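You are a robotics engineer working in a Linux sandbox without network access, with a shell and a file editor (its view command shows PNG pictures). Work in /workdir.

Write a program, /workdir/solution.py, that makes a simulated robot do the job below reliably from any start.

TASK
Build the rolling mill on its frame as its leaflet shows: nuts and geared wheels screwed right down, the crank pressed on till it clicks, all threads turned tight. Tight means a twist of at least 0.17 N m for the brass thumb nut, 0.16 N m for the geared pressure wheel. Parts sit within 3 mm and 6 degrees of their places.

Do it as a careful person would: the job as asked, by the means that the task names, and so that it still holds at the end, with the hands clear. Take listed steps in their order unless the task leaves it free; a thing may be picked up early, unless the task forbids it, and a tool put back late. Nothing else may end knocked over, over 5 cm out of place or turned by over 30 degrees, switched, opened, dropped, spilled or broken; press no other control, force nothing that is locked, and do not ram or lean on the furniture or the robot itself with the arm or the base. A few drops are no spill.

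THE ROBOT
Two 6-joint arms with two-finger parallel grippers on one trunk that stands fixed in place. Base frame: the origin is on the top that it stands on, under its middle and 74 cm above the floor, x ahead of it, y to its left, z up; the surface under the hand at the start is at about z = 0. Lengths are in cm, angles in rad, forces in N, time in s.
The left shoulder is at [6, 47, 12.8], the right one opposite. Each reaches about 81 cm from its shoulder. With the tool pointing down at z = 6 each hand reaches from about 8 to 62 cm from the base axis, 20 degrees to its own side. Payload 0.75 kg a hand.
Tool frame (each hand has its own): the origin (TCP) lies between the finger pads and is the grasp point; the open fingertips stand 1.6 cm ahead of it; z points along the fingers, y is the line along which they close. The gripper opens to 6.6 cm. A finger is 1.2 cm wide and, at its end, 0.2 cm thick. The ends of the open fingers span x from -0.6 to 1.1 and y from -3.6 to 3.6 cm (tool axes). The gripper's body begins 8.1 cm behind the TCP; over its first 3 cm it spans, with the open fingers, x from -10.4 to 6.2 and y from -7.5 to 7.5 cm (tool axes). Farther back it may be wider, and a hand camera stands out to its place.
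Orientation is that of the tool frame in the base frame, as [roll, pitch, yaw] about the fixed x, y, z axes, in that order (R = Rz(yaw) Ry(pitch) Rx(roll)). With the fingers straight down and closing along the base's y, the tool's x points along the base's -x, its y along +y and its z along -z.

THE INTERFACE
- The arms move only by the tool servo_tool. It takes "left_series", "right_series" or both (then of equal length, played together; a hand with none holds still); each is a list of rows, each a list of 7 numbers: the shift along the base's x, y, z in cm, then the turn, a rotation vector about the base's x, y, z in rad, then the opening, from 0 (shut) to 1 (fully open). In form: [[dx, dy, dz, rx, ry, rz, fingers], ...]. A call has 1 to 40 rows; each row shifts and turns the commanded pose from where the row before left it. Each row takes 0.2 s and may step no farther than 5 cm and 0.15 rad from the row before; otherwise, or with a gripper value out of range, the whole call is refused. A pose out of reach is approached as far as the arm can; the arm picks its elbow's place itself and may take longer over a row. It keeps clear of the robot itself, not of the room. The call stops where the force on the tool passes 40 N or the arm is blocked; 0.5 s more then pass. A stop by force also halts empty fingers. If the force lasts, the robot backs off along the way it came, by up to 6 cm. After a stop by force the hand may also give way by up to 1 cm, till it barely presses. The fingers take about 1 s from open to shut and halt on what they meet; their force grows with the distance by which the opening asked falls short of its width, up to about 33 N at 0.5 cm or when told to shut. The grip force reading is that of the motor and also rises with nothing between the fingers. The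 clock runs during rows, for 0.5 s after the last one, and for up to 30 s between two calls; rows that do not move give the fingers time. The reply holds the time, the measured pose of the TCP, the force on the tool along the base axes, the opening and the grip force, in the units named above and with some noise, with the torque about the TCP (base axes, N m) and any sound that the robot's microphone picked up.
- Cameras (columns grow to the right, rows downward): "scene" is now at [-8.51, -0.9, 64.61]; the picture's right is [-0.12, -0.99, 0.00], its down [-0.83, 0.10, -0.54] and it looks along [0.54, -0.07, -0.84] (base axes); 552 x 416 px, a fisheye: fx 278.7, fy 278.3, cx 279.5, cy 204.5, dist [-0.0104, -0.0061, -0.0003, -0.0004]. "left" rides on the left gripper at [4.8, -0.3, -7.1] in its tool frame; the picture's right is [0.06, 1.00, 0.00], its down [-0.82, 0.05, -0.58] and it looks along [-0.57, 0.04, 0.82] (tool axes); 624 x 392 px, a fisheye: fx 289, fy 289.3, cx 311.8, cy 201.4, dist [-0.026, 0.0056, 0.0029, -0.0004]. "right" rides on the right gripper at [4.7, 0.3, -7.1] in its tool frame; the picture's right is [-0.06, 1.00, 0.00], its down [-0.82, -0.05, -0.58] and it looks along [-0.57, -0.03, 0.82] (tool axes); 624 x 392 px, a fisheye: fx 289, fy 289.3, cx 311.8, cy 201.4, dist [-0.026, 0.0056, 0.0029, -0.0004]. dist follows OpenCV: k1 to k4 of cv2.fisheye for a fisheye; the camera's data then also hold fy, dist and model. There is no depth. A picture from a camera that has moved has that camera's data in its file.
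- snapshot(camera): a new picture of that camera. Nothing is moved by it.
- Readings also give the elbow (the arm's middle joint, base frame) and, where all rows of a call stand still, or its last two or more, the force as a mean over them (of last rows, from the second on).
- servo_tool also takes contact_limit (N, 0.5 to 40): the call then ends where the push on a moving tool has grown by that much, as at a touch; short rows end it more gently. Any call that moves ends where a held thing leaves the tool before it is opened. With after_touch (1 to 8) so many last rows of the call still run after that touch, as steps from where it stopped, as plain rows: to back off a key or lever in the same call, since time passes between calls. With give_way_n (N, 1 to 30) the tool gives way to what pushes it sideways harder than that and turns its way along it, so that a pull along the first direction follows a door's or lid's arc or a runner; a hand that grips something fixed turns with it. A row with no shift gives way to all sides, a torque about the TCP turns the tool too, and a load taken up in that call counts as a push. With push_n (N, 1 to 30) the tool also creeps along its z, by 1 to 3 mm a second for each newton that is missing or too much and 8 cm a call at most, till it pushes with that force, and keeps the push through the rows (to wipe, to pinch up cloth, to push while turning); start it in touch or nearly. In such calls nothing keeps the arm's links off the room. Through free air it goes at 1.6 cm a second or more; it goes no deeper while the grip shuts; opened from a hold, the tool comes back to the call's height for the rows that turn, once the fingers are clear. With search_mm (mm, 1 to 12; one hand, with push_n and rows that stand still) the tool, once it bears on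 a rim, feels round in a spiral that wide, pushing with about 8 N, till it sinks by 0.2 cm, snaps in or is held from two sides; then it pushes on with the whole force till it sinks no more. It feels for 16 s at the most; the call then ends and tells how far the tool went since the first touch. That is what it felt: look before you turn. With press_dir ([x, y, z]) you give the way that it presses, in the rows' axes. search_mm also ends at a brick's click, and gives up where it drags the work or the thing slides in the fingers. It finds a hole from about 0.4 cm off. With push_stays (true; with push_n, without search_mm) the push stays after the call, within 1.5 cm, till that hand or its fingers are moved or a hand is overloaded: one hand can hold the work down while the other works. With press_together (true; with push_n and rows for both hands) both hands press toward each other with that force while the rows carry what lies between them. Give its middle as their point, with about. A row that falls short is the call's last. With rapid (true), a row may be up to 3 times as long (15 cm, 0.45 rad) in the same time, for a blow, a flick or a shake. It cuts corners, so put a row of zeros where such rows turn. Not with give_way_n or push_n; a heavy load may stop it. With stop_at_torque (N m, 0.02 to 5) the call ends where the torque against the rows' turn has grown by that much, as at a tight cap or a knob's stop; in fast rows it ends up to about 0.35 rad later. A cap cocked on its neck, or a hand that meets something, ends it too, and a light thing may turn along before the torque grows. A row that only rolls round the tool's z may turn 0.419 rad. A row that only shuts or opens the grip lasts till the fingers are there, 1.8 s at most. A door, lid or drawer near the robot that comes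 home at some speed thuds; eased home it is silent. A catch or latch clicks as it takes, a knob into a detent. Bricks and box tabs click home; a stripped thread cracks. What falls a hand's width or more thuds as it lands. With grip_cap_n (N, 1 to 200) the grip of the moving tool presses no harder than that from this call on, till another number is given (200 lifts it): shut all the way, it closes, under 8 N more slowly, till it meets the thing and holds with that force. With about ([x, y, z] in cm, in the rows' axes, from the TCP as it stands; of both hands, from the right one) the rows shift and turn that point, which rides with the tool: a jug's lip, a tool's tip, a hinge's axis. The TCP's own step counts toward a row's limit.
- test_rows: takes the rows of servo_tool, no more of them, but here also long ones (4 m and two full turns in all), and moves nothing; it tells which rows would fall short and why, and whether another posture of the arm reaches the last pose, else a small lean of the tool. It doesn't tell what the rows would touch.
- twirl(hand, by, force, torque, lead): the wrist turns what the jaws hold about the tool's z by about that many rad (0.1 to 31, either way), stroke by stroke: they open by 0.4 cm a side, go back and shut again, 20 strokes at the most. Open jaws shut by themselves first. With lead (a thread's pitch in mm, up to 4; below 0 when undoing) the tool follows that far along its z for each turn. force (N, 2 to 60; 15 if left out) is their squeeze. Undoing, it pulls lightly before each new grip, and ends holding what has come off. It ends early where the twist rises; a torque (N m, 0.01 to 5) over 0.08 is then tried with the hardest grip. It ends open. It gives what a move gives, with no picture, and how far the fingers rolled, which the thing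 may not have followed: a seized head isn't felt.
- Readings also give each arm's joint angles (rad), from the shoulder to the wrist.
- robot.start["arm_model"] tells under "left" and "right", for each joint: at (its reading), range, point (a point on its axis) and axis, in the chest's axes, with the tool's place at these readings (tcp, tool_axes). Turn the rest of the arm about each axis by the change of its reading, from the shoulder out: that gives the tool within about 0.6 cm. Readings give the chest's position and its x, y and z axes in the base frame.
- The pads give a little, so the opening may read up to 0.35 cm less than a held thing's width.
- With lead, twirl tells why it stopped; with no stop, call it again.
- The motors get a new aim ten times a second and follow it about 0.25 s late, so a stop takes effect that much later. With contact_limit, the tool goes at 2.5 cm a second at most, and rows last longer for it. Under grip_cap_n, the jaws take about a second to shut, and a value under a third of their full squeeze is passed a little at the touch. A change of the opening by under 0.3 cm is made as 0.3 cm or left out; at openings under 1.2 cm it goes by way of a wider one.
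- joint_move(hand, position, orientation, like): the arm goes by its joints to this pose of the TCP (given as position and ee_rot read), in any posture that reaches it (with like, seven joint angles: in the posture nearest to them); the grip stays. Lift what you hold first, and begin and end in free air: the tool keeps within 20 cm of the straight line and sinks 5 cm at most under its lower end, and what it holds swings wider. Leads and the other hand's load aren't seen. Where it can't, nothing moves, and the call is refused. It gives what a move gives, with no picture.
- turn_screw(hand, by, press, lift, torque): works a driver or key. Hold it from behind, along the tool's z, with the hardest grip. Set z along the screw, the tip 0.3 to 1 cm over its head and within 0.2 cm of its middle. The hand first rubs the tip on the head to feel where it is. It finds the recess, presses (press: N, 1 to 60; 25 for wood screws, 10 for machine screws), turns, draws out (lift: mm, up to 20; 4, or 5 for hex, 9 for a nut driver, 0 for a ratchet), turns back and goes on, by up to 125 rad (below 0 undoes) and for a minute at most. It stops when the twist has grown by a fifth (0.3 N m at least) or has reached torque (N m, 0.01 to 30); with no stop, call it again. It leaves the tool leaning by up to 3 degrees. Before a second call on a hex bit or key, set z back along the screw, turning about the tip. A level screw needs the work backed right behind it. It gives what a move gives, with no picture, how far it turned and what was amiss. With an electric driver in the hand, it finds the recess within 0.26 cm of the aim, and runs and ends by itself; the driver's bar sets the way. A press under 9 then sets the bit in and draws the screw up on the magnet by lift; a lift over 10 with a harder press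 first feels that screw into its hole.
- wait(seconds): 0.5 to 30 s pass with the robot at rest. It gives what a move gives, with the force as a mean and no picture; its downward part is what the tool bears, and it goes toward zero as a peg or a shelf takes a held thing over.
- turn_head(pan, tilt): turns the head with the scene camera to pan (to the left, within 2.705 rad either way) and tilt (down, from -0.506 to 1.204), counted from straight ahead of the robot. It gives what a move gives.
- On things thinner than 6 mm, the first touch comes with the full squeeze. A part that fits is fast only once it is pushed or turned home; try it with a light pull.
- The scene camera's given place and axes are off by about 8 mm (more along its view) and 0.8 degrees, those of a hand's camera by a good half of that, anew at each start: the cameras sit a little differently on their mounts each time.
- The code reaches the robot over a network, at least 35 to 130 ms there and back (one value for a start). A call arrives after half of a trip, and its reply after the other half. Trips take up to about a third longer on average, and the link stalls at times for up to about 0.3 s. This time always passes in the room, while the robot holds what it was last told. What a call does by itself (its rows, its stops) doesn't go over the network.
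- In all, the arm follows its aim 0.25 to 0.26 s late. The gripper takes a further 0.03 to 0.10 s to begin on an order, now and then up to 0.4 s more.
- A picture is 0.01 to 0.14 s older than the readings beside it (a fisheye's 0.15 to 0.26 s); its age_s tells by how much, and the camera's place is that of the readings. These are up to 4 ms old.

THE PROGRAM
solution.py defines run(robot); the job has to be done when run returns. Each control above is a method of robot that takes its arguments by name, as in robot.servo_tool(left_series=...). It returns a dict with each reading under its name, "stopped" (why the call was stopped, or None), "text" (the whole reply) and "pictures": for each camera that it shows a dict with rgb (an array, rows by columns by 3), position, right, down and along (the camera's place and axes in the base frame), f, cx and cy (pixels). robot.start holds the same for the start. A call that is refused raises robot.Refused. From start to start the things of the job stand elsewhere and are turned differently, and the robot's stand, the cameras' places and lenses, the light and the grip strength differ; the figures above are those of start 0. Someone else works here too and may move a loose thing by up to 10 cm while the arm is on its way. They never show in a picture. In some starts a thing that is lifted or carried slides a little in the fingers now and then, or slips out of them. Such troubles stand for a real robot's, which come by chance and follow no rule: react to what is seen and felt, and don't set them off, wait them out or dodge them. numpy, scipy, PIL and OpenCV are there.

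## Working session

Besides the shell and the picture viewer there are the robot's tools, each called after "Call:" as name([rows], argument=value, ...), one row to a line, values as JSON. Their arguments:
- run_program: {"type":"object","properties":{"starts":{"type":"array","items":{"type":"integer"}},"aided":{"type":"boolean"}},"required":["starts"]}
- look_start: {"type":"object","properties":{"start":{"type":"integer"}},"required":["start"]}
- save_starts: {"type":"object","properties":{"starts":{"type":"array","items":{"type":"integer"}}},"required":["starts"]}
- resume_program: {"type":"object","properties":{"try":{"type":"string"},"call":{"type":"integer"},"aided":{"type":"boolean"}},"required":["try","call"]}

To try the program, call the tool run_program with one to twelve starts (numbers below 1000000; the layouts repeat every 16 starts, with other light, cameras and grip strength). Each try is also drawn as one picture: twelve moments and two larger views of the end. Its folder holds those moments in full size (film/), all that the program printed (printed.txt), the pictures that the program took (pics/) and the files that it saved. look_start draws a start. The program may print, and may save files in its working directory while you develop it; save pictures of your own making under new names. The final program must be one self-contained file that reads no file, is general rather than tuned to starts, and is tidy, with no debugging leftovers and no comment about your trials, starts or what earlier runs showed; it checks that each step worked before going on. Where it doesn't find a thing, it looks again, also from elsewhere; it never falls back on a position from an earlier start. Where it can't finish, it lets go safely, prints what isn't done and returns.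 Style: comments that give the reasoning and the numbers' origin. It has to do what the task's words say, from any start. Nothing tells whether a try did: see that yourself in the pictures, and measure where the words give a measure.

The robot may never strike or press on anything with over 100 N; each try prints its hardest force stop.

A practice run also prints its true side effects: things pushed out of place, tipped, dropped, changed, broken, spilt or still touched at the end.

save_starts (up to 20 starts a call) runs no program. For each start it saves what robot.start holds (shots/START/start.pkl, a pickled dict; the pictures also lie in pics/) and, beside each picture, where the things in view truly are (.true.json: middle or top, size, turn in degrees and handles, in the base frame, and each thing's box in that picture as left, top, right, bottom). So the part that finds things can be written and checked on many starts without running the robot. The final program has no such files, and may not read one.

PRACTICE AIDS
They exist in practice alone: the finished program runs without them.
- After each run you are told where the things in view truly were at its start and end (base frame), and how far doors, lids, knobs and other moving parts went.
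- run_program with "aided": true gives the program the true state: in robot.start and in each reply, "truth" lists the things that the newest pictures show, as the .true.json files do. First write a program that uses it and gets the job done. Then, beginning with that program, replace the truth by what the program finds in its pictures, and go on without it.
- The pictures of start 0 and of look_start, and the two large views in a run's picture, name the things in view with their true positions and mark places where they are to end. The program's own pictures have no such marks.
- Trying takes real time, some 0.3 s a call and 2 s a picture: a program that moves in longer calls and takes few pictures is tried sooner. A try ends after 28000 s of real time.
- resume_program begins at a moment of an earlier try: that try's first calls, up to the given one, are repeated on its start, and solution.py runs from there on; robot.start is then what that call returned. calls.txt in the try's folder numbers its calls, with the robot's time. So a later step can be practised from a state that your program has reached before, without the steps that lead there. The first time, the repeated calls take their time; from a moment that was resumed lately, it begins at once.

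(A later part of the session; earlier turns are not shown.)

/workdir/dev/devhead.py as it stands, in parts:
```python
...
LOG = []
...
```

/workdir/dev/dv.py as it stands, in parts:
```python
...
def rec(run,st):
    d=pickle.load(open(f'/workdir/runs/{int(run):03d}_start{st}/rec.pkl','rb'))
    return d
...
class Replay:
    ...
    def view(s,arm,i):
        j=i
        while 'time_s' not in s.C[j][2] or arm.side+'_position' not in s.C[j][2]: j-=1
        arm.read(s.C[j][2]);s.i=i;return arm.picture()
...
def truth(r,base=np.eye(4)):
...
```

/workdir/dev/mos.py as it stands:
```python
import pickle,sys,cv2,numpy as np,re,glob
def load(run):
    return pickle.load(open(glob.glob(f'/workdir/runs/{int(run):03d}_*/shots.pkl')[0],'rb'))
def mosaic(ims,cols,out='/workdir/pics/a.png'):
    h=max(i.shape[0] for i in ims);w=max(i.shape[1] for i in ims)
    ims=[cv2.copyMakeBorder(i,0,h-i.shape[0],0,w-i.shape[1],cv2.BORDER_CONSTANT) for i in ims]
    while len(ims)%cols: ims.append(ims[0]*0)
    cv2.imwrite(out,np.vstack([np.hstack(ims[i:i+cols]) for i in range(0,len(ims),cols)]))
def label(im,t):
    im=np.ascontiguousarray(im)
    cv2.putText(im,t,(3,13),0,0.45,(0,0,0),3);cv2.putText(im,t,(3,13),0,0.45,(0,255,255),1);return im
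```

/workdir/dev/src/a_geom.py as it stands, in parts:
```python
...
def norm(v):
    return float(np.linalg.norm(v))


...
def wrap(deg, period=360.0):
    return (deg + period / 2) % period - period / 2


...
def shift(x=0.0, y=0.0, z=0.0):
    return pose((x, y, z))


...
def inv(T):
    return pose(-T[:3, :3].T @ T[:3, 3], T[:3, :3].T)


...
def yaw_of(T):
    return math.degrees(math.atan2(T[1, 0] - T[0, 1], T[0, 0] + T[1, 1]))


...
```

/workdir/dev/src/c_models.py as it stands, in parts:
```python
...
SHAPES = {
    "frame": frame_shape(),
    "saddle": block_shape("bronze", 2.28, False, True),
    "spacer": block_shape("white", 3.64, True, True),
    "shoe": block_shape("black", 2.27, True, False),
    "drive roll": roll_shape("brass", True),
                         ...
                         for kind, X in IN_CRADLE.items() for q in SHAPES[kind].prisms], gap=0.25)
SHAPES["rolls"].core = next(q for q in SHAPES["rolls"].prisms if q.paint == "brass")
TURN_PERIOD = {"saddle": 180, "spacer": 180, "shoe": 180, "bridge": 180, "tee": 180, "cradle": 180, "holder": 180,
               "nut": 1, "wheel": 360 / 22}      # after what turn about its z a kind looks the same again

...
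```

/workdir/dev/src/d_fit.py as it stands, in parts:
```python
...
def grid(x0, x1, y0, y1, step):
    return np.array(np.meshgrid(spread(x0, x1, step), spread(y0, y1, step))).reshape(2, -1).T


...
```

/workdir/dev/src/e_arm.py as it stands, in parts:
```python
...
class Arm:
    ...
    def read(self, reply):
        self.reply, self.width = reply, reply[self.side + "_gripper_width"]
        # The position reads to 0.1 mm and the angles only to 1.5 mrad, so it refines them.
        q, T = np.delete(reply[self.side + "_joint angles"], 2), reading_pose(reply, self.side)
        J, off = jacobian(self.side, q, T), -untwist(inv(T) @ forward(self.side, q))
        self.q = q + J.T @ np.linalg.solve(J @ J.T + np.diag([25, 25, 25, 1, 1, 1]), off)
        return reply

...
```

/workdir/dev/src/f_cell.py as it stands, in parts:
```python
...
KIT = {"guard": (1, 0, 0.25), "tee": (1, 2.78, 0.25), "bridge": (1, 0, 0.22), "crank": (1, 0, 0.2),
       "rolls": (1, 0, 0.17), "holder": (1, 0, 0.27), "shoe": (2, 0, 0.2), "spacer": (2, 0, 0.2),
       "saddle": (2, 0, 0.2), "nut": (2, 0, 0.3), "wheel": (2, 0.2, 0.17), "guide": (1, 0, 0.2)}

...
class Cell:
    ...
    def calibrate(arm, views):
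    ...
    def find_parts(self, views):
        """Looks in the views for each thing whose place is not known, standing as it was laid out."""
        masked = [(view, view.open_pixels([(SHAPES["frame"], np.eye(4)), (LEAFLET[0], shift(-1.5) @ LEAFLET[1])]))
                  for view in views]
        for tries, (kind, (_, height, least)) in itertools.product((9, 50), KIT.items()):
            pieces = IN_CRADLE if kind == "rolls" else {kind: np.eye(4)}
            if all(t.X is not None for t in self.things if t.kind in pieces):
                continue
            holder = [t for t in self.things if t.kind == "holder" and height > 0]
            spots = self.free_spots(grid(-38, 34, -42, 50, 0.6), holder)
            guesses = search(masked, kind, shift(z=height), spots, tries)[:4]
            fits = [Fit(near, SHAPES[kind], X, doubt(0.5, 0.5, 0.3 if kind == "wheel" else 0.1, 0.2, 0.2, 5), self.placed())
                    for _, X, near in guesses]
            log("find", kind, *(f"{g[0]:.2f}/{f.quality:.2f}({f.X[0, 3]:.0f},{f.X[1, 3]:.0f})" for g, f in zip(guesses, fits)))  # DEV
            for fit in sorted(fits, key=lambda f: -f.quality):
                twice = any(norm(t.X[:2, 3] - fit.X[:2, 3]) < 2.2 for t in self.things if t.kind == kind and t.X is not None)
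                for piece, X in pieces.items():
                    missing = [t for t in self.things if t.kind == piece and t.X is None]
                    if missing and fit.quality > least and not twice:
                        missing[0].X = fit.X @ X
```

Call:
run_program(starts=[0,1,2,3,4,5,6,7], aided=true)

```text
start 0: the program crashed; ended at 44 s after 30 calls; force stops 0; side effects: none; picture: runs/009_start0/film.png
truly, at the start (base frame, cm): bronze bearing saddle middle [6.3, 12.7, 1.2], turned -110.0 degrees; bronze bearing saddle middle [56.0, 28.7, 1.2], turned -128.0 degrees; long drive roll middle [20.3, 29.7, 2.8], turned -8.0 degrees; white bearing spacer middle [40.0, 34.7, 1.8], turned 79.0 degrees; white bearing spacer middle [42.7, 26.2, 1.8], turned 136.0 degrees; short top roll middle [27.0, 29.8, 2.8], turned -8.0 degrees; black bearing shoe middle [34.4, -15.0, 1.2], turned 113.0 degrees; black bearing shoe middle [35.0, 17.3, 1.2], turned -120.0 degrees; mill bridge middle [45.2, 6.8, 2.4], turned 79.0 degrees; pinion tee handle middle [47.4, -13.8, 6.5], turned 88.0 degrees; gear guard middle [14.4, 6.4, 6.7], turned 83.0 degrees; feed guide middle [11.7, -4.5, 4.8], turned -103.0 degrees; brass thumb nut middle [27.3, -13.1, 0.7], turned -122.0 degrees; geared pressure wheel middle [42.8, -4.5, 3.0], turned -173.0 degrees; brass thumb nut middle [18.5, -6.8, 0.7], turned 69.0 degrees; geared pressure wheel middle [55.1, -23.8, 3.0], turned 93.0 degrees
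truly, at the end (base frame, cm): bronze bearing saddle middle [6.3, 12.7, 1.2], turned -110.0 degrees; bronze bearing saddle middle [56.0, 28.7, 1.2], turned -128.0 degrees; long drive roll middle [20.3, 29.7, 2.8], turned -8.0 degrees; white bearing spacer middle [40.0, 34.7, 1.8], turned 79.0 degrees; white bearing spacer middle [42.7, 26.2, 1.8], turned 136.0 degrees; short top roll middle [27.0, 29.8, 2.8], turned -8.0 degrees; black bearing shoe middle [34.4, -15.0, 1.2], turned 113.0 degrees; black bearing shoe middle [35.0, 17.3, 1.2], turned -120.0 degrees; mill bridge middle [45.2, 6.8, 2.4], turned 79.0 degrees; pinion tee handle middle [47.4, -13.8, 6.5], turned 88.0 degrees; gear guard middle [14.4, 6.4, 6.7], turned 83.0 degrees; feed guide middle [11.7, -4.5, 4.8], turned -103.0 degrees; brass thumb nut middle [27.3, -13.1, 0.7], turned -122.0 degrees; geared pressure wheel middle [42.8, -4.5, 3.0], turned -173.0 degrees; brass thumb nut middle [18.5, -6.8, 0.7], turned 69.0 degrees; geared pressure wheel middle [55.1, -23.8, 3.0], turned 93.0 degrees
sim 43.7 real 134 cpu 27 calls 31 pics 14 at 10:01:00
Traceback (most recent call last):
  File "solution.py", line 1402, in run
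    cell = Cell(robot); cell.survey()
                        ~~~~~~~~~~~^^
  File "solution.py", line 1325, in survey
    arm = self.arms[y + inv(self.base)[1, 3] < 0]
          ~~~~~~~~~^^^^^^^^^^^^^^^^^^^^^^^^^^^^^^
TypeError: list indices must be integers or slices, not numpy.bool

start 1: the program crashed; ended at 44 s after 30 calls; force stops 0; side effects: none; picture: runs/009_start1/film.png
truly, at the start (base frame, cm): bronze bearing saddle middle [45.1, 15.9, 1.2], turned -32.0 degrees; bronze bearing saddle middle [40.9, 30.2, 1.2], turned 122.0 degrees; long drive roll middle [12.8, 17.4, 2.8], turned -4.0 degrees; white bearing spacer middle [43.7, 45.0, 1.8], turned 157.0 degrees; white bearing spacer middle [46.1, 0.1, 1.8], turned 77.0 degrees; short top roll middle [19.5, 17.9, 2.8], turned -4.0 degrees; black bearing shoe middle [47.0, 6.6, 1.2], turned 12.0 degrees; black bearing shoe middle [56.2, 31.1, 1.2], turned 157.0 degrees; mill bridge middle [31.4, -17.7, 2.4], turned -99.0 degrees; pinion tee handle middle [46.7, -13.3, 6.5], turned 90.0 degrees; gear guard middle [20.9, -0.6, 6.7], turned -90.0 degrees; feed guide middle [12.8, -2.2, 4.8], turned 86.0 degrees; brass thumb nut middle [17.1, -8.0, 0.7], turned 178.0 degrees; geared pressure wheel middle [46.6, -6.3, 3.5], turned 90.0 degrees; brass thumb nut middle [17.6, -17.3, 0.7], turned 108.0 degrees; geared pressure wheel middle [47.5, -29.1, 3.0], turned 146.0 degrees
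truly, at the end (base frame, cm): bronze bearing saddle middle [45.1, 15.9, 1.2], turned -32.0 degrees; bronze bearing saddle middle [40.9, 30.2, 1.2], turned 122.0 degrees; long drive roll middle [12.8, 17.4, 2.8], turned -4.0 degrees; white bearing spacer middle [43.7, 45.0, 1.8], turned 157.0 degrees; white bearing spacer middle [46.1, 0.1, 1.8], turned 77.0 degrees; short top roll middle [19.5, 17.9, 2.8], turned -4.0 degrees; black bearing shoe middle [47.0, 6.6, 1.2], turned 12.0 degrees; black bearing shoe middle [56.2, 31.1, 1.2], turned 157.0 degrees; mill bridge middle [31.4, -17.7, 2.4], turned -99.0 degrees; pinion tee handle middle [46.7, -13.3, 6.5], turned 90.0 degrees; gear guard middle [20.9, -0.6, 6.7], turned -90.0 degrees; feed guide middle [12.8, -2.2, 4.8], turned 86.0 degrees; brass thumb nut middle [17.1, -8.0, 0.7], turned 178.0 degrees; geared pressure wheel middle [46.6, -6.3, 3.5], turned 90.0 degrees; brass thumb nut middle [17.6, -17.3, 0.7], turned 108.0 degrees; geared pressure wheel middle [47.5, -29.1, 3.0], turned 146.0 degrees
sim 44.3 real 140 cpu 29 calls 31 pics 14 at 10:01:35
Traceback (most recent call last):
  File "solution.py", line 1402, in run
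    cell = Cell(robot); cell.survey()
                        ~~~~~~~~~~~^^
  File "solution.py", line 1325, in survey
    arm = self.arms[y + inv(self.base)[1, 3] < 0]
          ~~~~~~~~~^^^^^^^^^^^^^^^^^^^^^^^^^^^^^^
TypeError: list indices must be integers or slices, not numpy.bool

start 2: the program crashed; ended at 45 s after 30 calls; force stops 0; side effects: none; picture: runs/009_start2/film.png
truly, at the start (base frame, cm): bronze bearing saddle middle [40.8, 26.1, 1.2], turned 174.0 degrees; bronze bearing saddle middle [50.5, 31.6, 1.2], turned -136.0 degrees; long drive roll middle [22.6, 24.0, 2.8], turned 1.0 degrees; white bearing spacer middle [44.8, 5.7, 1.8], turned 29.0 degrees; white bearing spacer middle [36.3, -9.8, 1.8], turned 85.0 degrees; short top roll middle [29.2, 25.1, 2.8], turned 1.0 degrees; black bearing shoe middle [7.9, 22.0, 1.2], turned 117.0 degrees; black bearing shoe middle [50.7, 41.0, 1.2], turned 60.0 degrees; mill bridge middle [28.8, -19.0, 2.4], turned -82.0 degrees; pinion tee handle middle [46.0, -21.1, 6.5], turned 79.0 degrees; gear guard middle [42.9, 18.4, 6.7], turned 22.0 degrees; feed guide middle [8.1, -7.3, 4.8], turned -55.0 degrees; brass thumb nut middle [14.1, 1.1, 0.7], turned -31.0 degrees; geared pressure wheel middle [47.3, -14.2, 3.5], turned 79.0 degrees; brass thumb nut middle [16.4, -10.1, 0.7], turned 62.0 degrees; geared pressure wheel middle [47.5, -29.7, 3.0], turned 115.0 degrees
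truly, at the end (base frame, cm): bronze bearing saddle middle [40.8, 26.1, 1.2], turned 174.0 degrees; bronze bearing saddle middle [50.5, 31.6, 1.2], turned -136.0 degrees; long drive roll middle [22.6, 24.0, 2.8], turned 1.0 degrees; white bearing spacer middle [44.8, 5.7, 1.8], turned 29.0 degrees; white bearing spacer middle [36.3, -9.8, 1.8], turned 85.0 degrees; short top roll middle [29.2, 25.1, 2.8], turned 1.0 degrees; black bearing shoe middle [7.9, 22.0, 1.2], turned 117.0 degrees; black bearing shoe middle [50.7, 41.0, 1.2], turned 60.0 degrees; mill bridge middle [28.8, -19.0, 2.4], turned -82.0 degrees; pinion tee handle middle [46.0, -21.1, 6.5], turned 79.0 degrees; gear guard middle [42.9, 18.4, 6.7], turned 22.0 degrees; feed guide middle [8.1, -7.3, 4.8], turned -55.0 degrees; brass thumb nut middle [14.1, 1.1, 0.7], turned -31.0 degrees; geared pressure wheel middle [47.3, -14.2, 3.5], turned 79.0 degrees; brass thumb nut middle [16.4, -10.1, 0.7], turned 62.0 degrees; geared pressure wheel middle [47.5, -29.7, 3.0], turned 115.0 degrees
sim 44.5 real 149 cpu 29 calls 31 pics 14 at 10:01:16
Traceback (most recent call last):
  File "solution.py", line 1402, in run
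    cell = Cell(robot); cell.survey()
                        ~~~~~~~~~~~^^
  File "solution.py", line 1325, in survey
    arm = self.arms[y + inv(self.base)[1, 3] < 0]
          ~~~~~~~~~^^^^^^^^^^^^^^^^^^^^^^^^^^^^^^
TypeError: list indices must be integers or slices, not numpy.bool

start 3: the program crashed; ended at 44 s after 30 calls; force stops 0; side effects: none; picture: runs/009_start3/film.png
truly, at the start (base frame, cm): bronze bearing saddle middle [43.2, 2.0, 1.2], turned -74.0 degrees; bronze bearing saddle middle [26.3, 13.8, 1.2], turned -95.0 degrees; long drive roll middle [10.8, 7.1, 2.8], turned 27.0 degrees; white bearing spacer middle [26.9, 23.7, 1.8], turned -7.0 degrees; white bearing spacer middle [40.1, -4.2, 1.8], turned -155.0 degrees; short top roll middle [16.2, 10.9, 2.8], turned 27.0 degrees; black bearing shoe middle [9.2, 22.7, 1.2], turned -120.0 degrees; black bearing shoe middle [36.4, 14.9, 1.2], turned 117.0 degrees; mill bridge middle [29.6, -24.9, 2.4], turned -87.0 degrees; pinion tee handle middle [45.5, -27.7, 6.5], turned 95.0 degrees; gear guard middle [10.5, -7.9, 6.7], turned 173.0 degrees; feed guide middle [11.2, -29.5, 4.8], turned 140.0 degrees; brass thumb nut middle [19.2, -15.3, 0.7], turned 116.0 degrees; geared pressure wheel middle [44.3, -12.4, 3.0], turned 118.0 degrees; brass thumb nut middle [23.2, -33.3, 0.7], turned 76.0 degrees; geared pressure wheel middle [46.1, -34.7, 3.5], turned 95.0 degrees
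truly, at the end (base frame, cm): bronze bearing saddle middle [43.2, 2.0, 1.2], turned -74.0 degrees; bronze bearing saddle middle [26.3, 13.8, 1.2], turned -95.0 degrees; long drive roll middle [10.8, 7.1, 2.8], turned 27.0 degrees; white bearing spacer middle [26.9, 23.7, 1.8], turned -7.0 degrees; white bearing spacer middle [40.1, -4.2, 1.8], turned -155.0 degrees; short top roll middle [16.2, 10.9, 2.8], turned 27.0 degrees; black bearing shoe middle [9.2, 22.7, 1.2], turned -120.0 degrees; black bearing shoe middle [36.4, 14.9, 1.2], turned 117.0 degrees; mill bridge middle [29.6, -24.9, 2.4], turned -87.0 degrees; pinion tee handle middle [45.5, -27.7, 6.5], turned 95.0 degrees; gear guard middle [10.5, -7.9, 6.7], turned 173.0 degrees; feed guide middle [11.2, -29.5, 4.8], turned 140.0 degrees; brass thumb nut middle [19.2, -15.3, 0.7], turned 116.0 degrees; geared pressure wheel middle [44.3, -12.4, 3.0], turned 118.0 degrees; brass thumb nut middle [23.2, -33.3, 0.7], turned 76.0 degrees; geared pressure wheel middle [46.1, -34.7, 3.5], turned 95.0 degrees
sim 44.2 real 140 cpu 29 calls 31 pics 14 at 10:01:32
Traceback (most recent call last):
  File "solution.py", line 1402, in run
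    cell = Cell(robot); cell.survey()
                        ~~~~~~~~~~~^^
  File "solution.py", line 1325, in survey
    arm = self.arms[y + inv(self.base)[1, 3] < 0]
          ~~~~~~~~~^^^^^^^^^^^^^^^^^^^^^^^^^^^^^^
TypeError: list indices must be integers or slices, not numpy.bool

start 4: the program crashed; ended at 44 s after 30 calls; force stops 0; side effects: none; picture: runs/009_start4/film.png
truly, at the start (base frame, cm): bronze bearing saddle middle [43.7, 10.8, 1.2], turned 76.0 degrees; bronze bearing saddle middle [46.9, 20.0, 1.2], turned 143.0 degrees; long drive roll middle [32.0, 36.8, 2.8], turned -17.0 degrees; white bearing spacer middle [44.0, 49.7, 1.8], turned 116.0 degrees; white bearing spacer middle [21.7, 36.6, 1.8], turned -27.0 degrees; short top roll middle [38.6, 35.7, 2.8], turned -17.0 degrees; black bearing shoe middle [19.3, 14.6, 1.2], turned -41.0 degrees; black bearing shoe middle [32.6, -0.8, 1.2], turned -122.0 degrees; mill bridge middle [24.6, -14.6, 2.4], turned 154.0 degrees; pinion tee handle middle [46.5, -7.5, 6.5], turned 90.0 degrees; gear guard middle [58.9, -20.3, 6.7], turned -12.0 degrees; feed guide middle [7.4, -15.0, 4.8], turned -176.0 degrees; brass thumb nut middle [17.7, 8.4, 0.7], turned 48.0 degrees; geared pressure wheel middle [44.9, 3.6, 3.0], turned 14.0 degrees; brass thumb nut middle [13.5, 3.5, 0.7], turned -41.0 degrees; geared pressure wheel middle [54.1, -11.2, 3.0], turned -93.0 degrees
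truly, at the end (base frame, cm): bronze bearing saddle middle [43.7, 10.8, 1.2], turned 76.0 degrees; bronze bearing saddle middle [46.9, 20.0, 1.2], turned 143.0 degrees; long drive roll middle [32.0, 36.8, 2.8], turned -17.0 degrees; white bearing spacer middle [44.0, 49.7, 1.8], turned 116.0 degrees; white bearing spacer middle [21.7, 36.6, 1.8], turned -27.0 degrees; short top roll middle [38.6, 35.7, 2.8], turned -17.0 degrees; black bearing shoe middle [19.3, 14.6, 1.2], turned -41.0 degrees; black bearing shoe middle [32.6, -0.8, 1.2], turned -122.0 degrees; mill bridge middle [24.6, -14.6, 2.4], turned 154.0 degrees; pinion tee handle middle [46.5, -7.5, 6.5], turned 90.0 degrees; gear guard middle [58.9, -20.3, 6.7], turned -12.0 degrees; feed guide middle [7.4, -15.0, 4.8], turned -176.0 degrees; brass thumb nut middle [17.7, 8.4, 0.7], turned 48.0 degrees; geared pressure wheel middle [44.9, 3.6, 3.0], turned 14.0 degrees; brass thumb nut middle [13.5, 3.5, 0.7], turned -41.0 degrees; geared pressure wheel middle [54.1, -11.2, 3.0], turned -93.0 degrees
sim 44.3 real 136 cpu 25 calls 31 pics 14 at 10:01:30
Traceback (most recent call last):
  File "solution.py", line 1402, in run
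    cell = Cell(robot); cell.survey()
                        ~~~~~~~~~~~^^
  File "solution.py", line 1325, in survey
    arm = self.arms[y + inv(self.base)[1, 3] < 0]
          ~~~~~~~~~^^^^^^^^^^^^^^^^^^^^^^^^^^^^^^
TypeError: list indices must be integers or slices, not numpy.bool

start 5: the program crashed; ended at 45 s after 30 calls; force stops 0; side effects: none; picture: runs/009_start5/film.png
truly, at the start (base frame, cm): bronze bearing saddle middle [15.4, 6.2, 1.2], turned 1.0 degrees; bronze bearing saddle middle [40.0, 28.3, 1.2], turned -150.0 degrees; long drive roll middle [22.5, 25.0, 2.8], turned 6.0 degrees; white bearing spacer middle [42.4, 38.4, 1.8], turned 19.0 degrees; white bearing spacer middle [52.9, 28.3, 1.8], turned -115.0 degrees; short top roll middle [29.0, 26.7, 2.8], turned 6.0 degrees; black bearing shoe middle [10.4, 9.2, 1.2], turned -36.0 degrees; black bearing shoe middle [35.1, 37.7, 1.2], turned -84.0 degrees; mill bridge middle [17.4, -3.5, 2.4], turned 170.0 degrees; pinion tee handle middle [46.5, -17.5, 6.5], turned 90.0 degrees; gear guard middle [45.9, 0.0, 6.7], turned 107.0 degrees; feed guide middle [31.1, -14.2, 4.8], turned -66.0 degrees; brass thumb nut middle [15.8, -15.1, 0.7], turned 41.0 degrees; geared pressure wheel middle [46.5, -10.5, 3.5], turned 90.0 degrees; brass thumb nut middle [26.8, -22.1, 0.7], turned 124.0 degrees; geared pressure wheel middle [45.9, -32.5, 3.0], turned 2.0 degrees
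truly, at the end (base frame, cm): bronze bearing saddle middle [15.4, 6.2, 1.2], turned 1.0 degrees; bronze bearing saddle middle [40.0, 28.3, 1.2], turned -150.0 degrees; long drive roll middle [22.5, 25.0, 2.8], turned 6.0 degrees; white bearing spacer middle [42.4, 38.4, 1.8], turned 19.0 degrees; white bearing spacer middle [52.9, 28.3, 1.8], turned -115.0 degrees; short top roll middle [29.0, 26.7, 2.8], turned 6.0 degrees; black bearing shoe middle [10.4, 9.2, 1.2], turned -36.0 degrees; black bearing shoe middle [35.1, 37.7, 1.2], turned -84.0 degrees; mill bridge middle [17.4, -3.5, 2.4], turned 170.0 degrees; pinion tee handle middle [46.5, -17.5, 6.5], turned 90.0 degrees; gear guard middle [45.9, 0.0, 6.7], turned 107.0 degrees; feed guide middle [31.1, -14.2, 4.8], turned -66.0 degrees; brass thumb nut middle [15.8, -15.1, 0.7], turned 41.0 degrees; geared pressure wheel middle [46.5, -10.5, 3.5], turned 90.0 degrees; brass thumb nut middle [26.8, -22.1, 0.7], turned 124.0 degrees; geared pressure wheel middle [45.9, -32.5, 3.0], turned 2.0 degrees
sim 44.7 real 152 cpu 31 calls 31 pics 14 at 10:01:20
Traceback (most recent call last):
  File "solution.py", line 1402, in run
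    cell = Cell(robot); cell.survey()
                        ~~~~~~~~~~~^^
  File "solution.py", line 1325, in survey
    arm = self.arms[y + inv(self.base)[1, 3] < 0]
          ~~~~~~~~~^^^^^^^^^^^^^^^^^^^^^^^^^^^^^^
TypeError: list indices must be integers or slices, not numpy.bool

start 6: the program crashed; ended at 43 s after 30 calls; force stops 0; side effects: none; picture: runs/009_start6/film.png
truly, at the start (base frame, cm): bronze bearing saddle middle [37.7, 21.0, 1.2], turned 32.0 degrees; bronze bearing saddle middle [30.8, 38.9, 1.2], turned -122.0 degrees; long drive roll middle [18.8, 21.9, 2.8], turned 15.0 degrees; white bearing spacer middle [4.9, 13.3, 1.8], turned -177.0 degrees; white bearing spacer middle [47.8, 37.5, 1.8], turned 44.0 degrees; short top roll middle [25.0, 24.5, 2.8], turned 15.0 degrees; black bearing shoe middle [48.3, 28.3, 1.2], turned 75.0 degrees; black bearing shoe middle [41.7, 9.2, 1.2], turned 26.0 degrees; mill bridge middle [26.3, -16.7, 2.4], turned -18.0 degrees; pinion tee handle middle [46.1, -20.3, 6.5], turned 95.0 degrees; gear guard middle [-0.2, -17.3, 6.7], turned 148.0 degrees; feed guide middle [37.7, -13.6, 4.8], turned -89.0 degrees; brass thumb nut middle [17.4, -0.3, 0.7], turned 109.0 degrees; geared pressure wheel middle [46.3, -2.2, 3.0], turned 2.0 degrees; brass thumb nut middle [13.3, -23.3, 0.7], turned -91.0 degrees; geared pressure wheel middle [48.0, -30.7, 3.0], turned 60.0 degrees
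truly, at the end (base frame, cm): bronze bearing saddle middle [37.7, 21.0, 1.2], turned 32.0 degrees; bronze bearing saddle middle [30.8, 38.9, 1.2], turned -122.0 degrees; long drive roll middle [18.8, 21.9, 2.8], turned 15.0 degrees; white bearing spacer middle [4.9, 13.3, 1.8], turned -177.0 degrees; white bearing spacer middle [47.8, 37.5, 1.8], turned 44.0 degrees; short top roll middle [25.0, 24.5, 2.8], turned 15.0 degrees; black bearing shoe middle [48.3, 28.3, 1.2], turned 75.0 degrees; black bearing shoe middle [41.7, 9.2, 1.2], turned 26.0 degrees; mill bridge middle [26.3, -16.7, 2.4], turned -18.0 degrees; pinion tee handle middle [46.1, -20.3, 6.5], turned 95.0 degrees; gear guard middle [-0.2, -17.3, 6.7], turned 148.0 degrees; feed guide middle [37.7, -13.6, 4.8], turned -89.0 degrees; brass thumb nut middle [17.4, -0.3, 0.7], turned 109.0 degrees; geared pressure wheel middle [46.3, -2.2, 3.0], turned 2.0 degrees; brass thumb nut middle [13.3, -23.3, 0.7], turned -91.0 degrees; geared pressure wheel middle [48.0, -30.7, 3.0], turned 60.0 degrees
sim 43.4 real 118 cpu 25 calls 31 pics 14 at 10:00:42
Traceback (most recent call last):
  File "solution.py", line 1402, in run
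    cell = Cell(robot); cell.survey()
                        ~~~~~~~~~~~^^
  File "solution.py", line 1325, in survey
    arm = self.arms[y + inv(self.base)[1, 3] < 0]
          ~~~~~~~~~^^^^^^^^^^^^^^^^^^^^^^^^^^^^^^
TypeError: list indices must be integers or slices, not numpy.bool

start 7: the program crashed; ended at 45 s after 30 calls; force stops 0; side effects: none; picture: runs/009_start7/film.png
truly, at the start (base frame, cm): bronze bearing saddle middle [46.3, 3.3, 1.2], turned 164.0 degrees; bronze bearing saddle middle [46.0, 16.6, 1.2], turned 0.0 degrees; long drive roll middle [26.8, 16.7, 2.8], turned -28.0 degrees; white bearing spacer middle [44.7, -6.5, 1.8], turned 36.0 degrees; white bearing spacer middle [31.5, 29.0, 1.8], turned 74.0 degrees; short top roll middle [33.0, 14.4, 2.8], turned -28.0 degrees; black bearing shoe middle [40.6, 23.7, 1.2], turned -6.0 degrees; black bearing shoe middle [38.0, 34.2, 1.2], turned 156.0 degrees; mill bridge middle [27.7, -25.8, 2.4], turned -105.0 degrees; pinion tee handle middle [46.0, -24.5, 6.5], turned 89.0 degrees; gear guard middle [38.5, -22.7, 6.7], turned -90.0 degrees; feed guide middle [38.8, -16.0, 4.8], turned 97.0 degrees; brass thumb nut middle [11.5, -19.0, 0.7], turned -53.0 degrees; geared pressure wheel middle [46.1, -17.5, 3.5], turned 89.0 degrees; brass thumb nut middle [3.0, -14.4, 0.7], turned -151.0 degrees; geared pressure wheel middle [53.6, -43.3, 3.0], turned -19.0 degrees
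truly, at the end (base frame, cm): bronze bearing saddle middle [46.3, 3.3, 1.2], turned 164.0 degrees; bronze bearing saddle middle [46.0, 16.6, 1.2], turned 0.0 degrees; long drive roll middle [26.8, 16.7, 2.8], turned -28.0 degrees; white bearing spacer middle [44.7, -6.5, 1.8], turned 36.0 degrees; white bearing spacer middle [31.5, 29.0, 1.8], turned 74.0 degrees; short top roll middle [33.0, 14.4, 2.8], turned -28.0 degrees; black bearing shoe middle [40.6, 23.7, 1.2], turned -6.0 degrees; black bearing shoe middle [38.0, 34.2, 1.2], turned 156.0 degrees; mill bridge middle [27.7, -25.8, 2.4], turned -105.0 degrees; pinion tee handle middle [46.0, -24.5, 6.5], turned 89.0 degrees; gear guard middle [38.5, -22.7, 6.7], turned -90.0 degrees; feed guide middle [38.8, -16.0, 4.8], turned 97.0 degrees; brass thumb nut middle [11.5, -19.0, 0.7], turned -53.0 degrees; geared pressure wheel middle [46.1, -17.5, 3.5], turned 89.0 degrees; brass thumb nut middle [3.0, -14.4, 0.7], turned -151.0 degrees; geared pressure wheel middle [53.6, -43.3, 3.0], turned -19.0 degrees
sim 44.8 real 141 cpu 31 calls 31 pics 14 at 10:01:36
Traceback (most recent call last):
  File "solution.py", line 1402, in run
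    cell = Cell(robot); cell.survey()
                        ~~~~~~~~~~~^^
  File "solution.py", line 1325, in survey
    arm = self.arms[y + inv(self.base)[1, 3] < 0]
          ~~~~~~~~~^^^^^^^^^^^^^^^^^^^^^^^^^^^^^^
TypeError: list indices must be integers or slices, not numpy.bool
```

```bash
cd /workdir/dev && sed -i 's/arm = self.arms\[y + inv(self.base)\[1, 3\] < 0\]/arm = self.arms[int(y + inv(self.base)[1, 3] < 0)]/' src/f_cell.py && cat >> dv.py <<'E'
exec(open('/workdir/dev/rec.py').read())
def true_base(base):
    b=inv(base)[1,3]; return shift(-32,-round((b-3)/10)*10-3)
E
cat > t23.py <<'E'
from dv import *
for st in range(8):
    d=rec(9,st);S=d['state'];print(st,end=': ')
    for k,X in truth(d['calls'][0][2],true_base(S['base'])):
        e=min([(norm(t['X'][:3,3]-X[:3,3]),abs(wrap(yaw_of(t['X'])-yaw_of(X),TURN_PERIOD.get(k,360)))) for t in S['things'] if t['kind']==k and t['X'] is not None]+[(99,0)])
        if e[0]>.25 or (e[1]>2 and k!='wheel'): print('BAD',k,X[:3,3],np.array(e),end='; ')
    print([t['kind'] for t in S['things'] if t['X'] is None])
E
python t23.py; grep -h find /workdir/runs/009_*/log.txt | awk '{n=($2=="shoe"||$2=="spacer"||$2=="saddle"||$2=="nut"||$2=="wheel")?3:2; s=$2; for(i=3;i<3+n;i++){s=s" "$i}; print s}' | sort | awk '{k=$1;$1="";a[k]=a[k]" |"$0} END{for(k in a)print k,a[k]}' | sed 's/0\././g'
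```

```text
0: BAD drive roll [-11.65  26.98   2.8 ] [0.3  0.19]; BAD top roll [-5.09 26.11  2.8 ] [0.37 0.19]; BAD wheel [10.8 -7.5  0. ] [22.97  1.74]; ['wheel']
1: []
2: []
3: []
4: []
5: []
6: BAD drive roll [-13.26  19.17   2.8 ] [0.36 0.96]; BAD spacer [15.8  34.5  -0.02] [0.31 0.17]; BAD top roll [-6.81 20.83  2.8 ] [0.32 0.96]; BAD shoe [16.3  25.3   0.07] [0.33 0.01]; []
7: []
spacer  | .53/.34(-1,36) .44/.28(13,1) .30/.09(23,-35) | .57/.36(12,37) .57/.35(-10,24) .36/.13(22,22) | .58/.38(12,42) .57/.39(14,-3) .30/.15(-18,-6) | .59/.44(4,-13) .56/.38(13,3) .30/.06(-9,17) | .60/.34(8,32) .55/.32(11,23) .26/.08(23,-26) | .60/.35(-5,31) .53/.41(8,3) .35/.06(20,-2) | .62/.36(-27,10) .53/.25(16,35) .28/.11(4,-17) | .62/.37(10,35) .60/.33(21,25) .40/.35(21,25)
guard  | .56/.40(7,-16) .18/.08(4,-15) | .59/.46(-11,-4) .45/.29(-11,-6) | .64/.53(11,15) .22/.11(11,18) | .67/.48(-32,-20) .54/.42(-32,-20) | .67/.48(14,-3) .28/.11(14,-0) | .67/.50(-18,3) .27/.12(-18,1) | .69/.56(-22,-1) .50/.34(-24,-1) | .70/.39(27,-33) .55/.21(29,-34)
tee  | .53/.33(14,-18) .24/.07(-2,23) | .57/.44(15,-21) .30/.08(-1,48) | .58/.38(14,-24) .30/.08(14,-23) | .60/.38(15,-17) .37/.40(15,-17) | .62/.33(14,-21) .26/.06(-2,45) | .63/.49(14,-23) .30/.08(-2,48) | .64/.40(15,-16) .32/.08(15,-16) | .64/.50(13,-21) .29/.10(1,44)
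guide  | .24/.06(16,-22) .24/.06(13,3) | .25/.11(18,-18) .24/.07(13,-6) | .27/.08(19,-15) .26/.06(22,-35) | .28/.08(11,36) .26/.06(14,-36) | .32/.10(11,42) .25/.08(16,-32) | .48/.31(8,-9) .40/.22(6,-9) | .55/.35(-25,-27) .27/.08(18,-9) | .55/.37(-21,-7) .28/.08(23,-27) | .57/.38(-25,-11) .37/.19(-23,-10) | .61/.39(-20,-22) .34/.22(-21,-23) | .61/.40(-18,-5) .33/.09(-7,47) | .63/.43(5,-17) .31/.09(-17,40) | .67/.41(-2,-18) .34/.12(26,22)
wheel  | .34/.34(12,-5) .28/.33(14,-28) .20/.06(14,-6) | .36/.26(13,-9) .27/.09(34,24) .21/.08(14,-9) | .41/.27(23,-27) .29/.28(23,-27) .27/.27(23,-27) | .41/.28(23,-27) .29/.24(23,-27) .27/.07(-35,48) | .43/.31(15,-17) .42/.32(16,-33) .23/.32(15,-17) | .44/.31(16,-34) .37/.28(16,-34) .26/.32(14,-5) | .46/.33(15,-32) .42/.33(15,-32) .25/.33(15,-9) | .48/.23(14,-36) .42/.35(14,-13) .39/.14(16,51) | .49/.27(22,-36) .38/.28(14,-11) .37/.27(22,-36) | .50/.26(14,-36) .30/.09(15,-37) .27/.11(14,-34)
nut  | .54/.48(-15,-11) .47/.17(-2,48) .46/.34(-14,-20) | .61/.46(-16,-18) .47/.19(-2,48) .46/.16(1,47) | .64/.57(-13,-10) .61/.50(-5,-16) .47/.18(-2,48) | .66/.51(-29,-7) .58/.50(-20,-12) .45/.20(-2,48) | .66/.55(-19,-26) .61/.55(-15,-3) .49/.20(-2,48) | .66/.59(-18,-2) .65/.54(-16,-13) .47/.20(-2,48) | .68/.55(-18,-9) .58/.52(-14,-5) .44/.15(1,47) | .68/.68(-13,-8) .50/.37(-9,-26) .49/.17(-2,48)
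shoe  | .53/.33(-24,19) .47/.39(19,38) .33/.11(-20,36) | .60/.41(-23,30) .52/.42(4,22) .31/.14(-30,46) | .62/.39(10,6) .61/.28(17,25) .42/.10(-35,47) | .62/.45(2,-18) .58/.41(3,14) .31/.14(-21,36) | .64/.31(6,41) .58/.28(9,31) .31/.10(-36,12) | .66/.44(24,28) .60/.41(15,4) .37/.13(-21,-42) | .68/.51(-13,2) .60/.42(1,-14) .37/.10(-36,44) | .70/.42(3,35) .69/.46(-22,6) .34/.16(-23,-41)
saddle  | .48/.27(24,26) .46/.24(-26,10) .17/.01(-11,36) | .52/.30(-1,36) .49/.27(6,18) .14/.03(-9,16) | .55/.44(8,25) .53/.36(-17,3) .30/.10(6,-41) | .59/.45(9,23) .54/.36(19,29) .26/.13(18,30) | .63/.42(14,10) .61/.35(14,24) .19/.10(13,-11) | .64/.47(11,9) .61/.42(-6,21) .21/.09(-14,13) | .64/.50(13,13) .57/.40(9,27) .21/.11(-13,10) | .65/.45(15,7) .60/.39(12,-2) .13/.06(17,-15)
holder  | .27/.23(14,-15) .22/.06(-4,19) | .34/.39(14,-18) .33/.47(14,-18) | .41/.48(15,-20) .38/.42(15,-23) | .48/.42(14,-24) .32/.20(15,-21) | .50/.39(15,-16) .31/.22(15,-11) | .51/.46(13,-21) .39/.28(13,-16) | .54/.49(14,-23) .45/.37(14,-25) | .56/.51(15,-17) .44/.39(15,-18) | .64/.57(15,-21) .50/.35(14,-19)
crank  | .49/.37(6,-29) .12/.09(6,-29) | .51/.38(8,-29) .18/.08(7,-23) | .53/.41(2,-27) .20/.07(0,-32) | .54/.36(4,-29) .21/.06(3,-28) | .56/.40(5,-33) .23/.18(5,-32) | .57/.45(4,-25) .21/.07(5,-24) | .59/.38(8,-26) .31/.09(8,-29) | .63/.44(7,-23) .25/.11(7,-25)
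bridge  | .52/.41(-4,-19) .13/.05(-4,-12) | .54/.39(-1,-21) .19/.09(-0,-19) | .58/.30(-7,-28) .27/.35(-7,-28) | .59/.47(13,4) .18/.05(17,7) | .60/.45(-2,-18) .19/.09(-3,-16) | .61/.42(-3,-22) .21/.13(-3,-23) | .63/.52(-6,-20) .18/.09(-6,-19) | .64/.57(-15,-6) .25/.20(-15,-6)
rolls  | .34/.20(-2,22) .24/.06(-2,21) | .39/.19(-8,26) .30/.10(-8,29) | .41/.18(-10,20) .19/.05(-3,57) | .43/.24(-16,14) .20/.05(18,-7) | .43/.25(-6,21) .22/.06(-6,23) | .45/.28(-18,16) .18/.06(17,-25) | .46/.24(-6,23) .18/.05(15,-44) | .47/.26(3,23) .18/.05(17,-13)
```

```bash
cd /workdir/dev && python - <<'E'
p='src/c_models.py';s=open(p).read()
s=s.replace('''SHAPES["rolls"].core = next(q for q in SHAPES["rolls"].prisms if q.paint == "brass")
''','''SHAPES["rolls"].core = next(q for q in SHAPES["rolls"].prisms if q.paint == "brass")
SHAPES["wheel"].core = next(q for q in SHAPES["wheel"].prisms if q.paint == "black")
''')
open(p,'w').write(s)
p='src/f_cell.py';s=open(p).read()
s=s.replace('"rolls": (1, 0, 0.17)','"rolls": (1, 0, 0.13)').replace('"nut": (2, 0, 0.3)','"nut": (2, 0, 0.27)').replace('grid(-38, 34, -42, 50, 0.6)','grid(-38, 34, -42, 46, 0.6)').replace('spots, tries)[:4]','spots, tries)[:3 + tries // 9]')
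open(p,'w').write(s)
E
cat > t21.py <<'E'
from dv import *
import a_geom
for st in map(int,sys.argv[2:]):
    R=Replay(sys.argv[1],st);c=Cell(R);V=[];a_geom.ECHO=False;t=time.time();LOG.clear()
    for arm in c.arms: V+=c.calibrate(arm,[R.view(arm,i) for i,k in enumerate(R.C) if k[0]=='snapshot' and k[1]['camera']==arm.side][:7])
    c.find_parts(V);print(st,round(time.time()-t),[l for l in LOG if l.startswith('find wheel')])
    for k,X in truth(R.start,true_base(c.base)):
        e=min([(norm(t.X[:3,3]-X[:3,3]),abs(wrap(yaw_of(t.X)-yaw_of(X),TURN_PERIOD.get(k,360)))) for t in c.things if t.kind==k and t.X is not None]+[(99,0)])
        if e[0]>.5 or (e[1]>3 and k!='wheel'): print('BAD',k,X[:3,3],e)
E
(python t21.py 9 0 1 2 3 & python t21.py 9 4 5 6 7; wait) | sed 's/0\././g'
```

```text
0 20 ['find wheel .51/.36(11,-8) .45/.27(23,-27) .20/.06(-27,-5) .19/.05(-14,36)']
1 21 ['find wheel .50/.33(15,-32) .45/.32(15,-9) .32/.10(-36,45) .23/.08(-29,27)']
2 21 ['find wheel .41/.28(15,-17) .38/.31(15,-33) .21/.05(-15,41) .20/.07(-27,-3)']
3 21 ['find wheel .46/.35(12,-5) .40/.34(14,-28) .18/.06(-27,38) .18/.04(-37,-42)']
4 25 ['find wheel .44/.29(13,-9) .36/.17(22,-24) .25/.07(-36,35) .25/.06(-35,39)', 'find wheel .36/.17(22,-24) .36/.10(-31,-40) .32/.08(-31,-41) .28/.09(35,24) .28/.08(-20,-40) .27/.06(-17,-42) .25/.07(-36,35) .25/.06(-35,39)']
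BAD wheel [ 22.1 -24.2   . ] (17.37596830176516, 4.9134756573169955)
5 21 ['find wheel .51/.26(14,-36) .34/.33(15,-13) .25/.07(34,22) .16/.07(-17,-37)']
6 17 ['find wheel .45/.31(16,-34) .43/.32(14,-5) .34/.09(-35,45) .21/.06(-15,40)']
7 24 ['find wheel .52/.27(22,-36) .38/.28(14,-11) .28/.08(-36,-41) .22/.06(-17,39)']
BAD guide [ 7.73 -8.89  .03] (2.16696159137415, 178.42923365494198)
```

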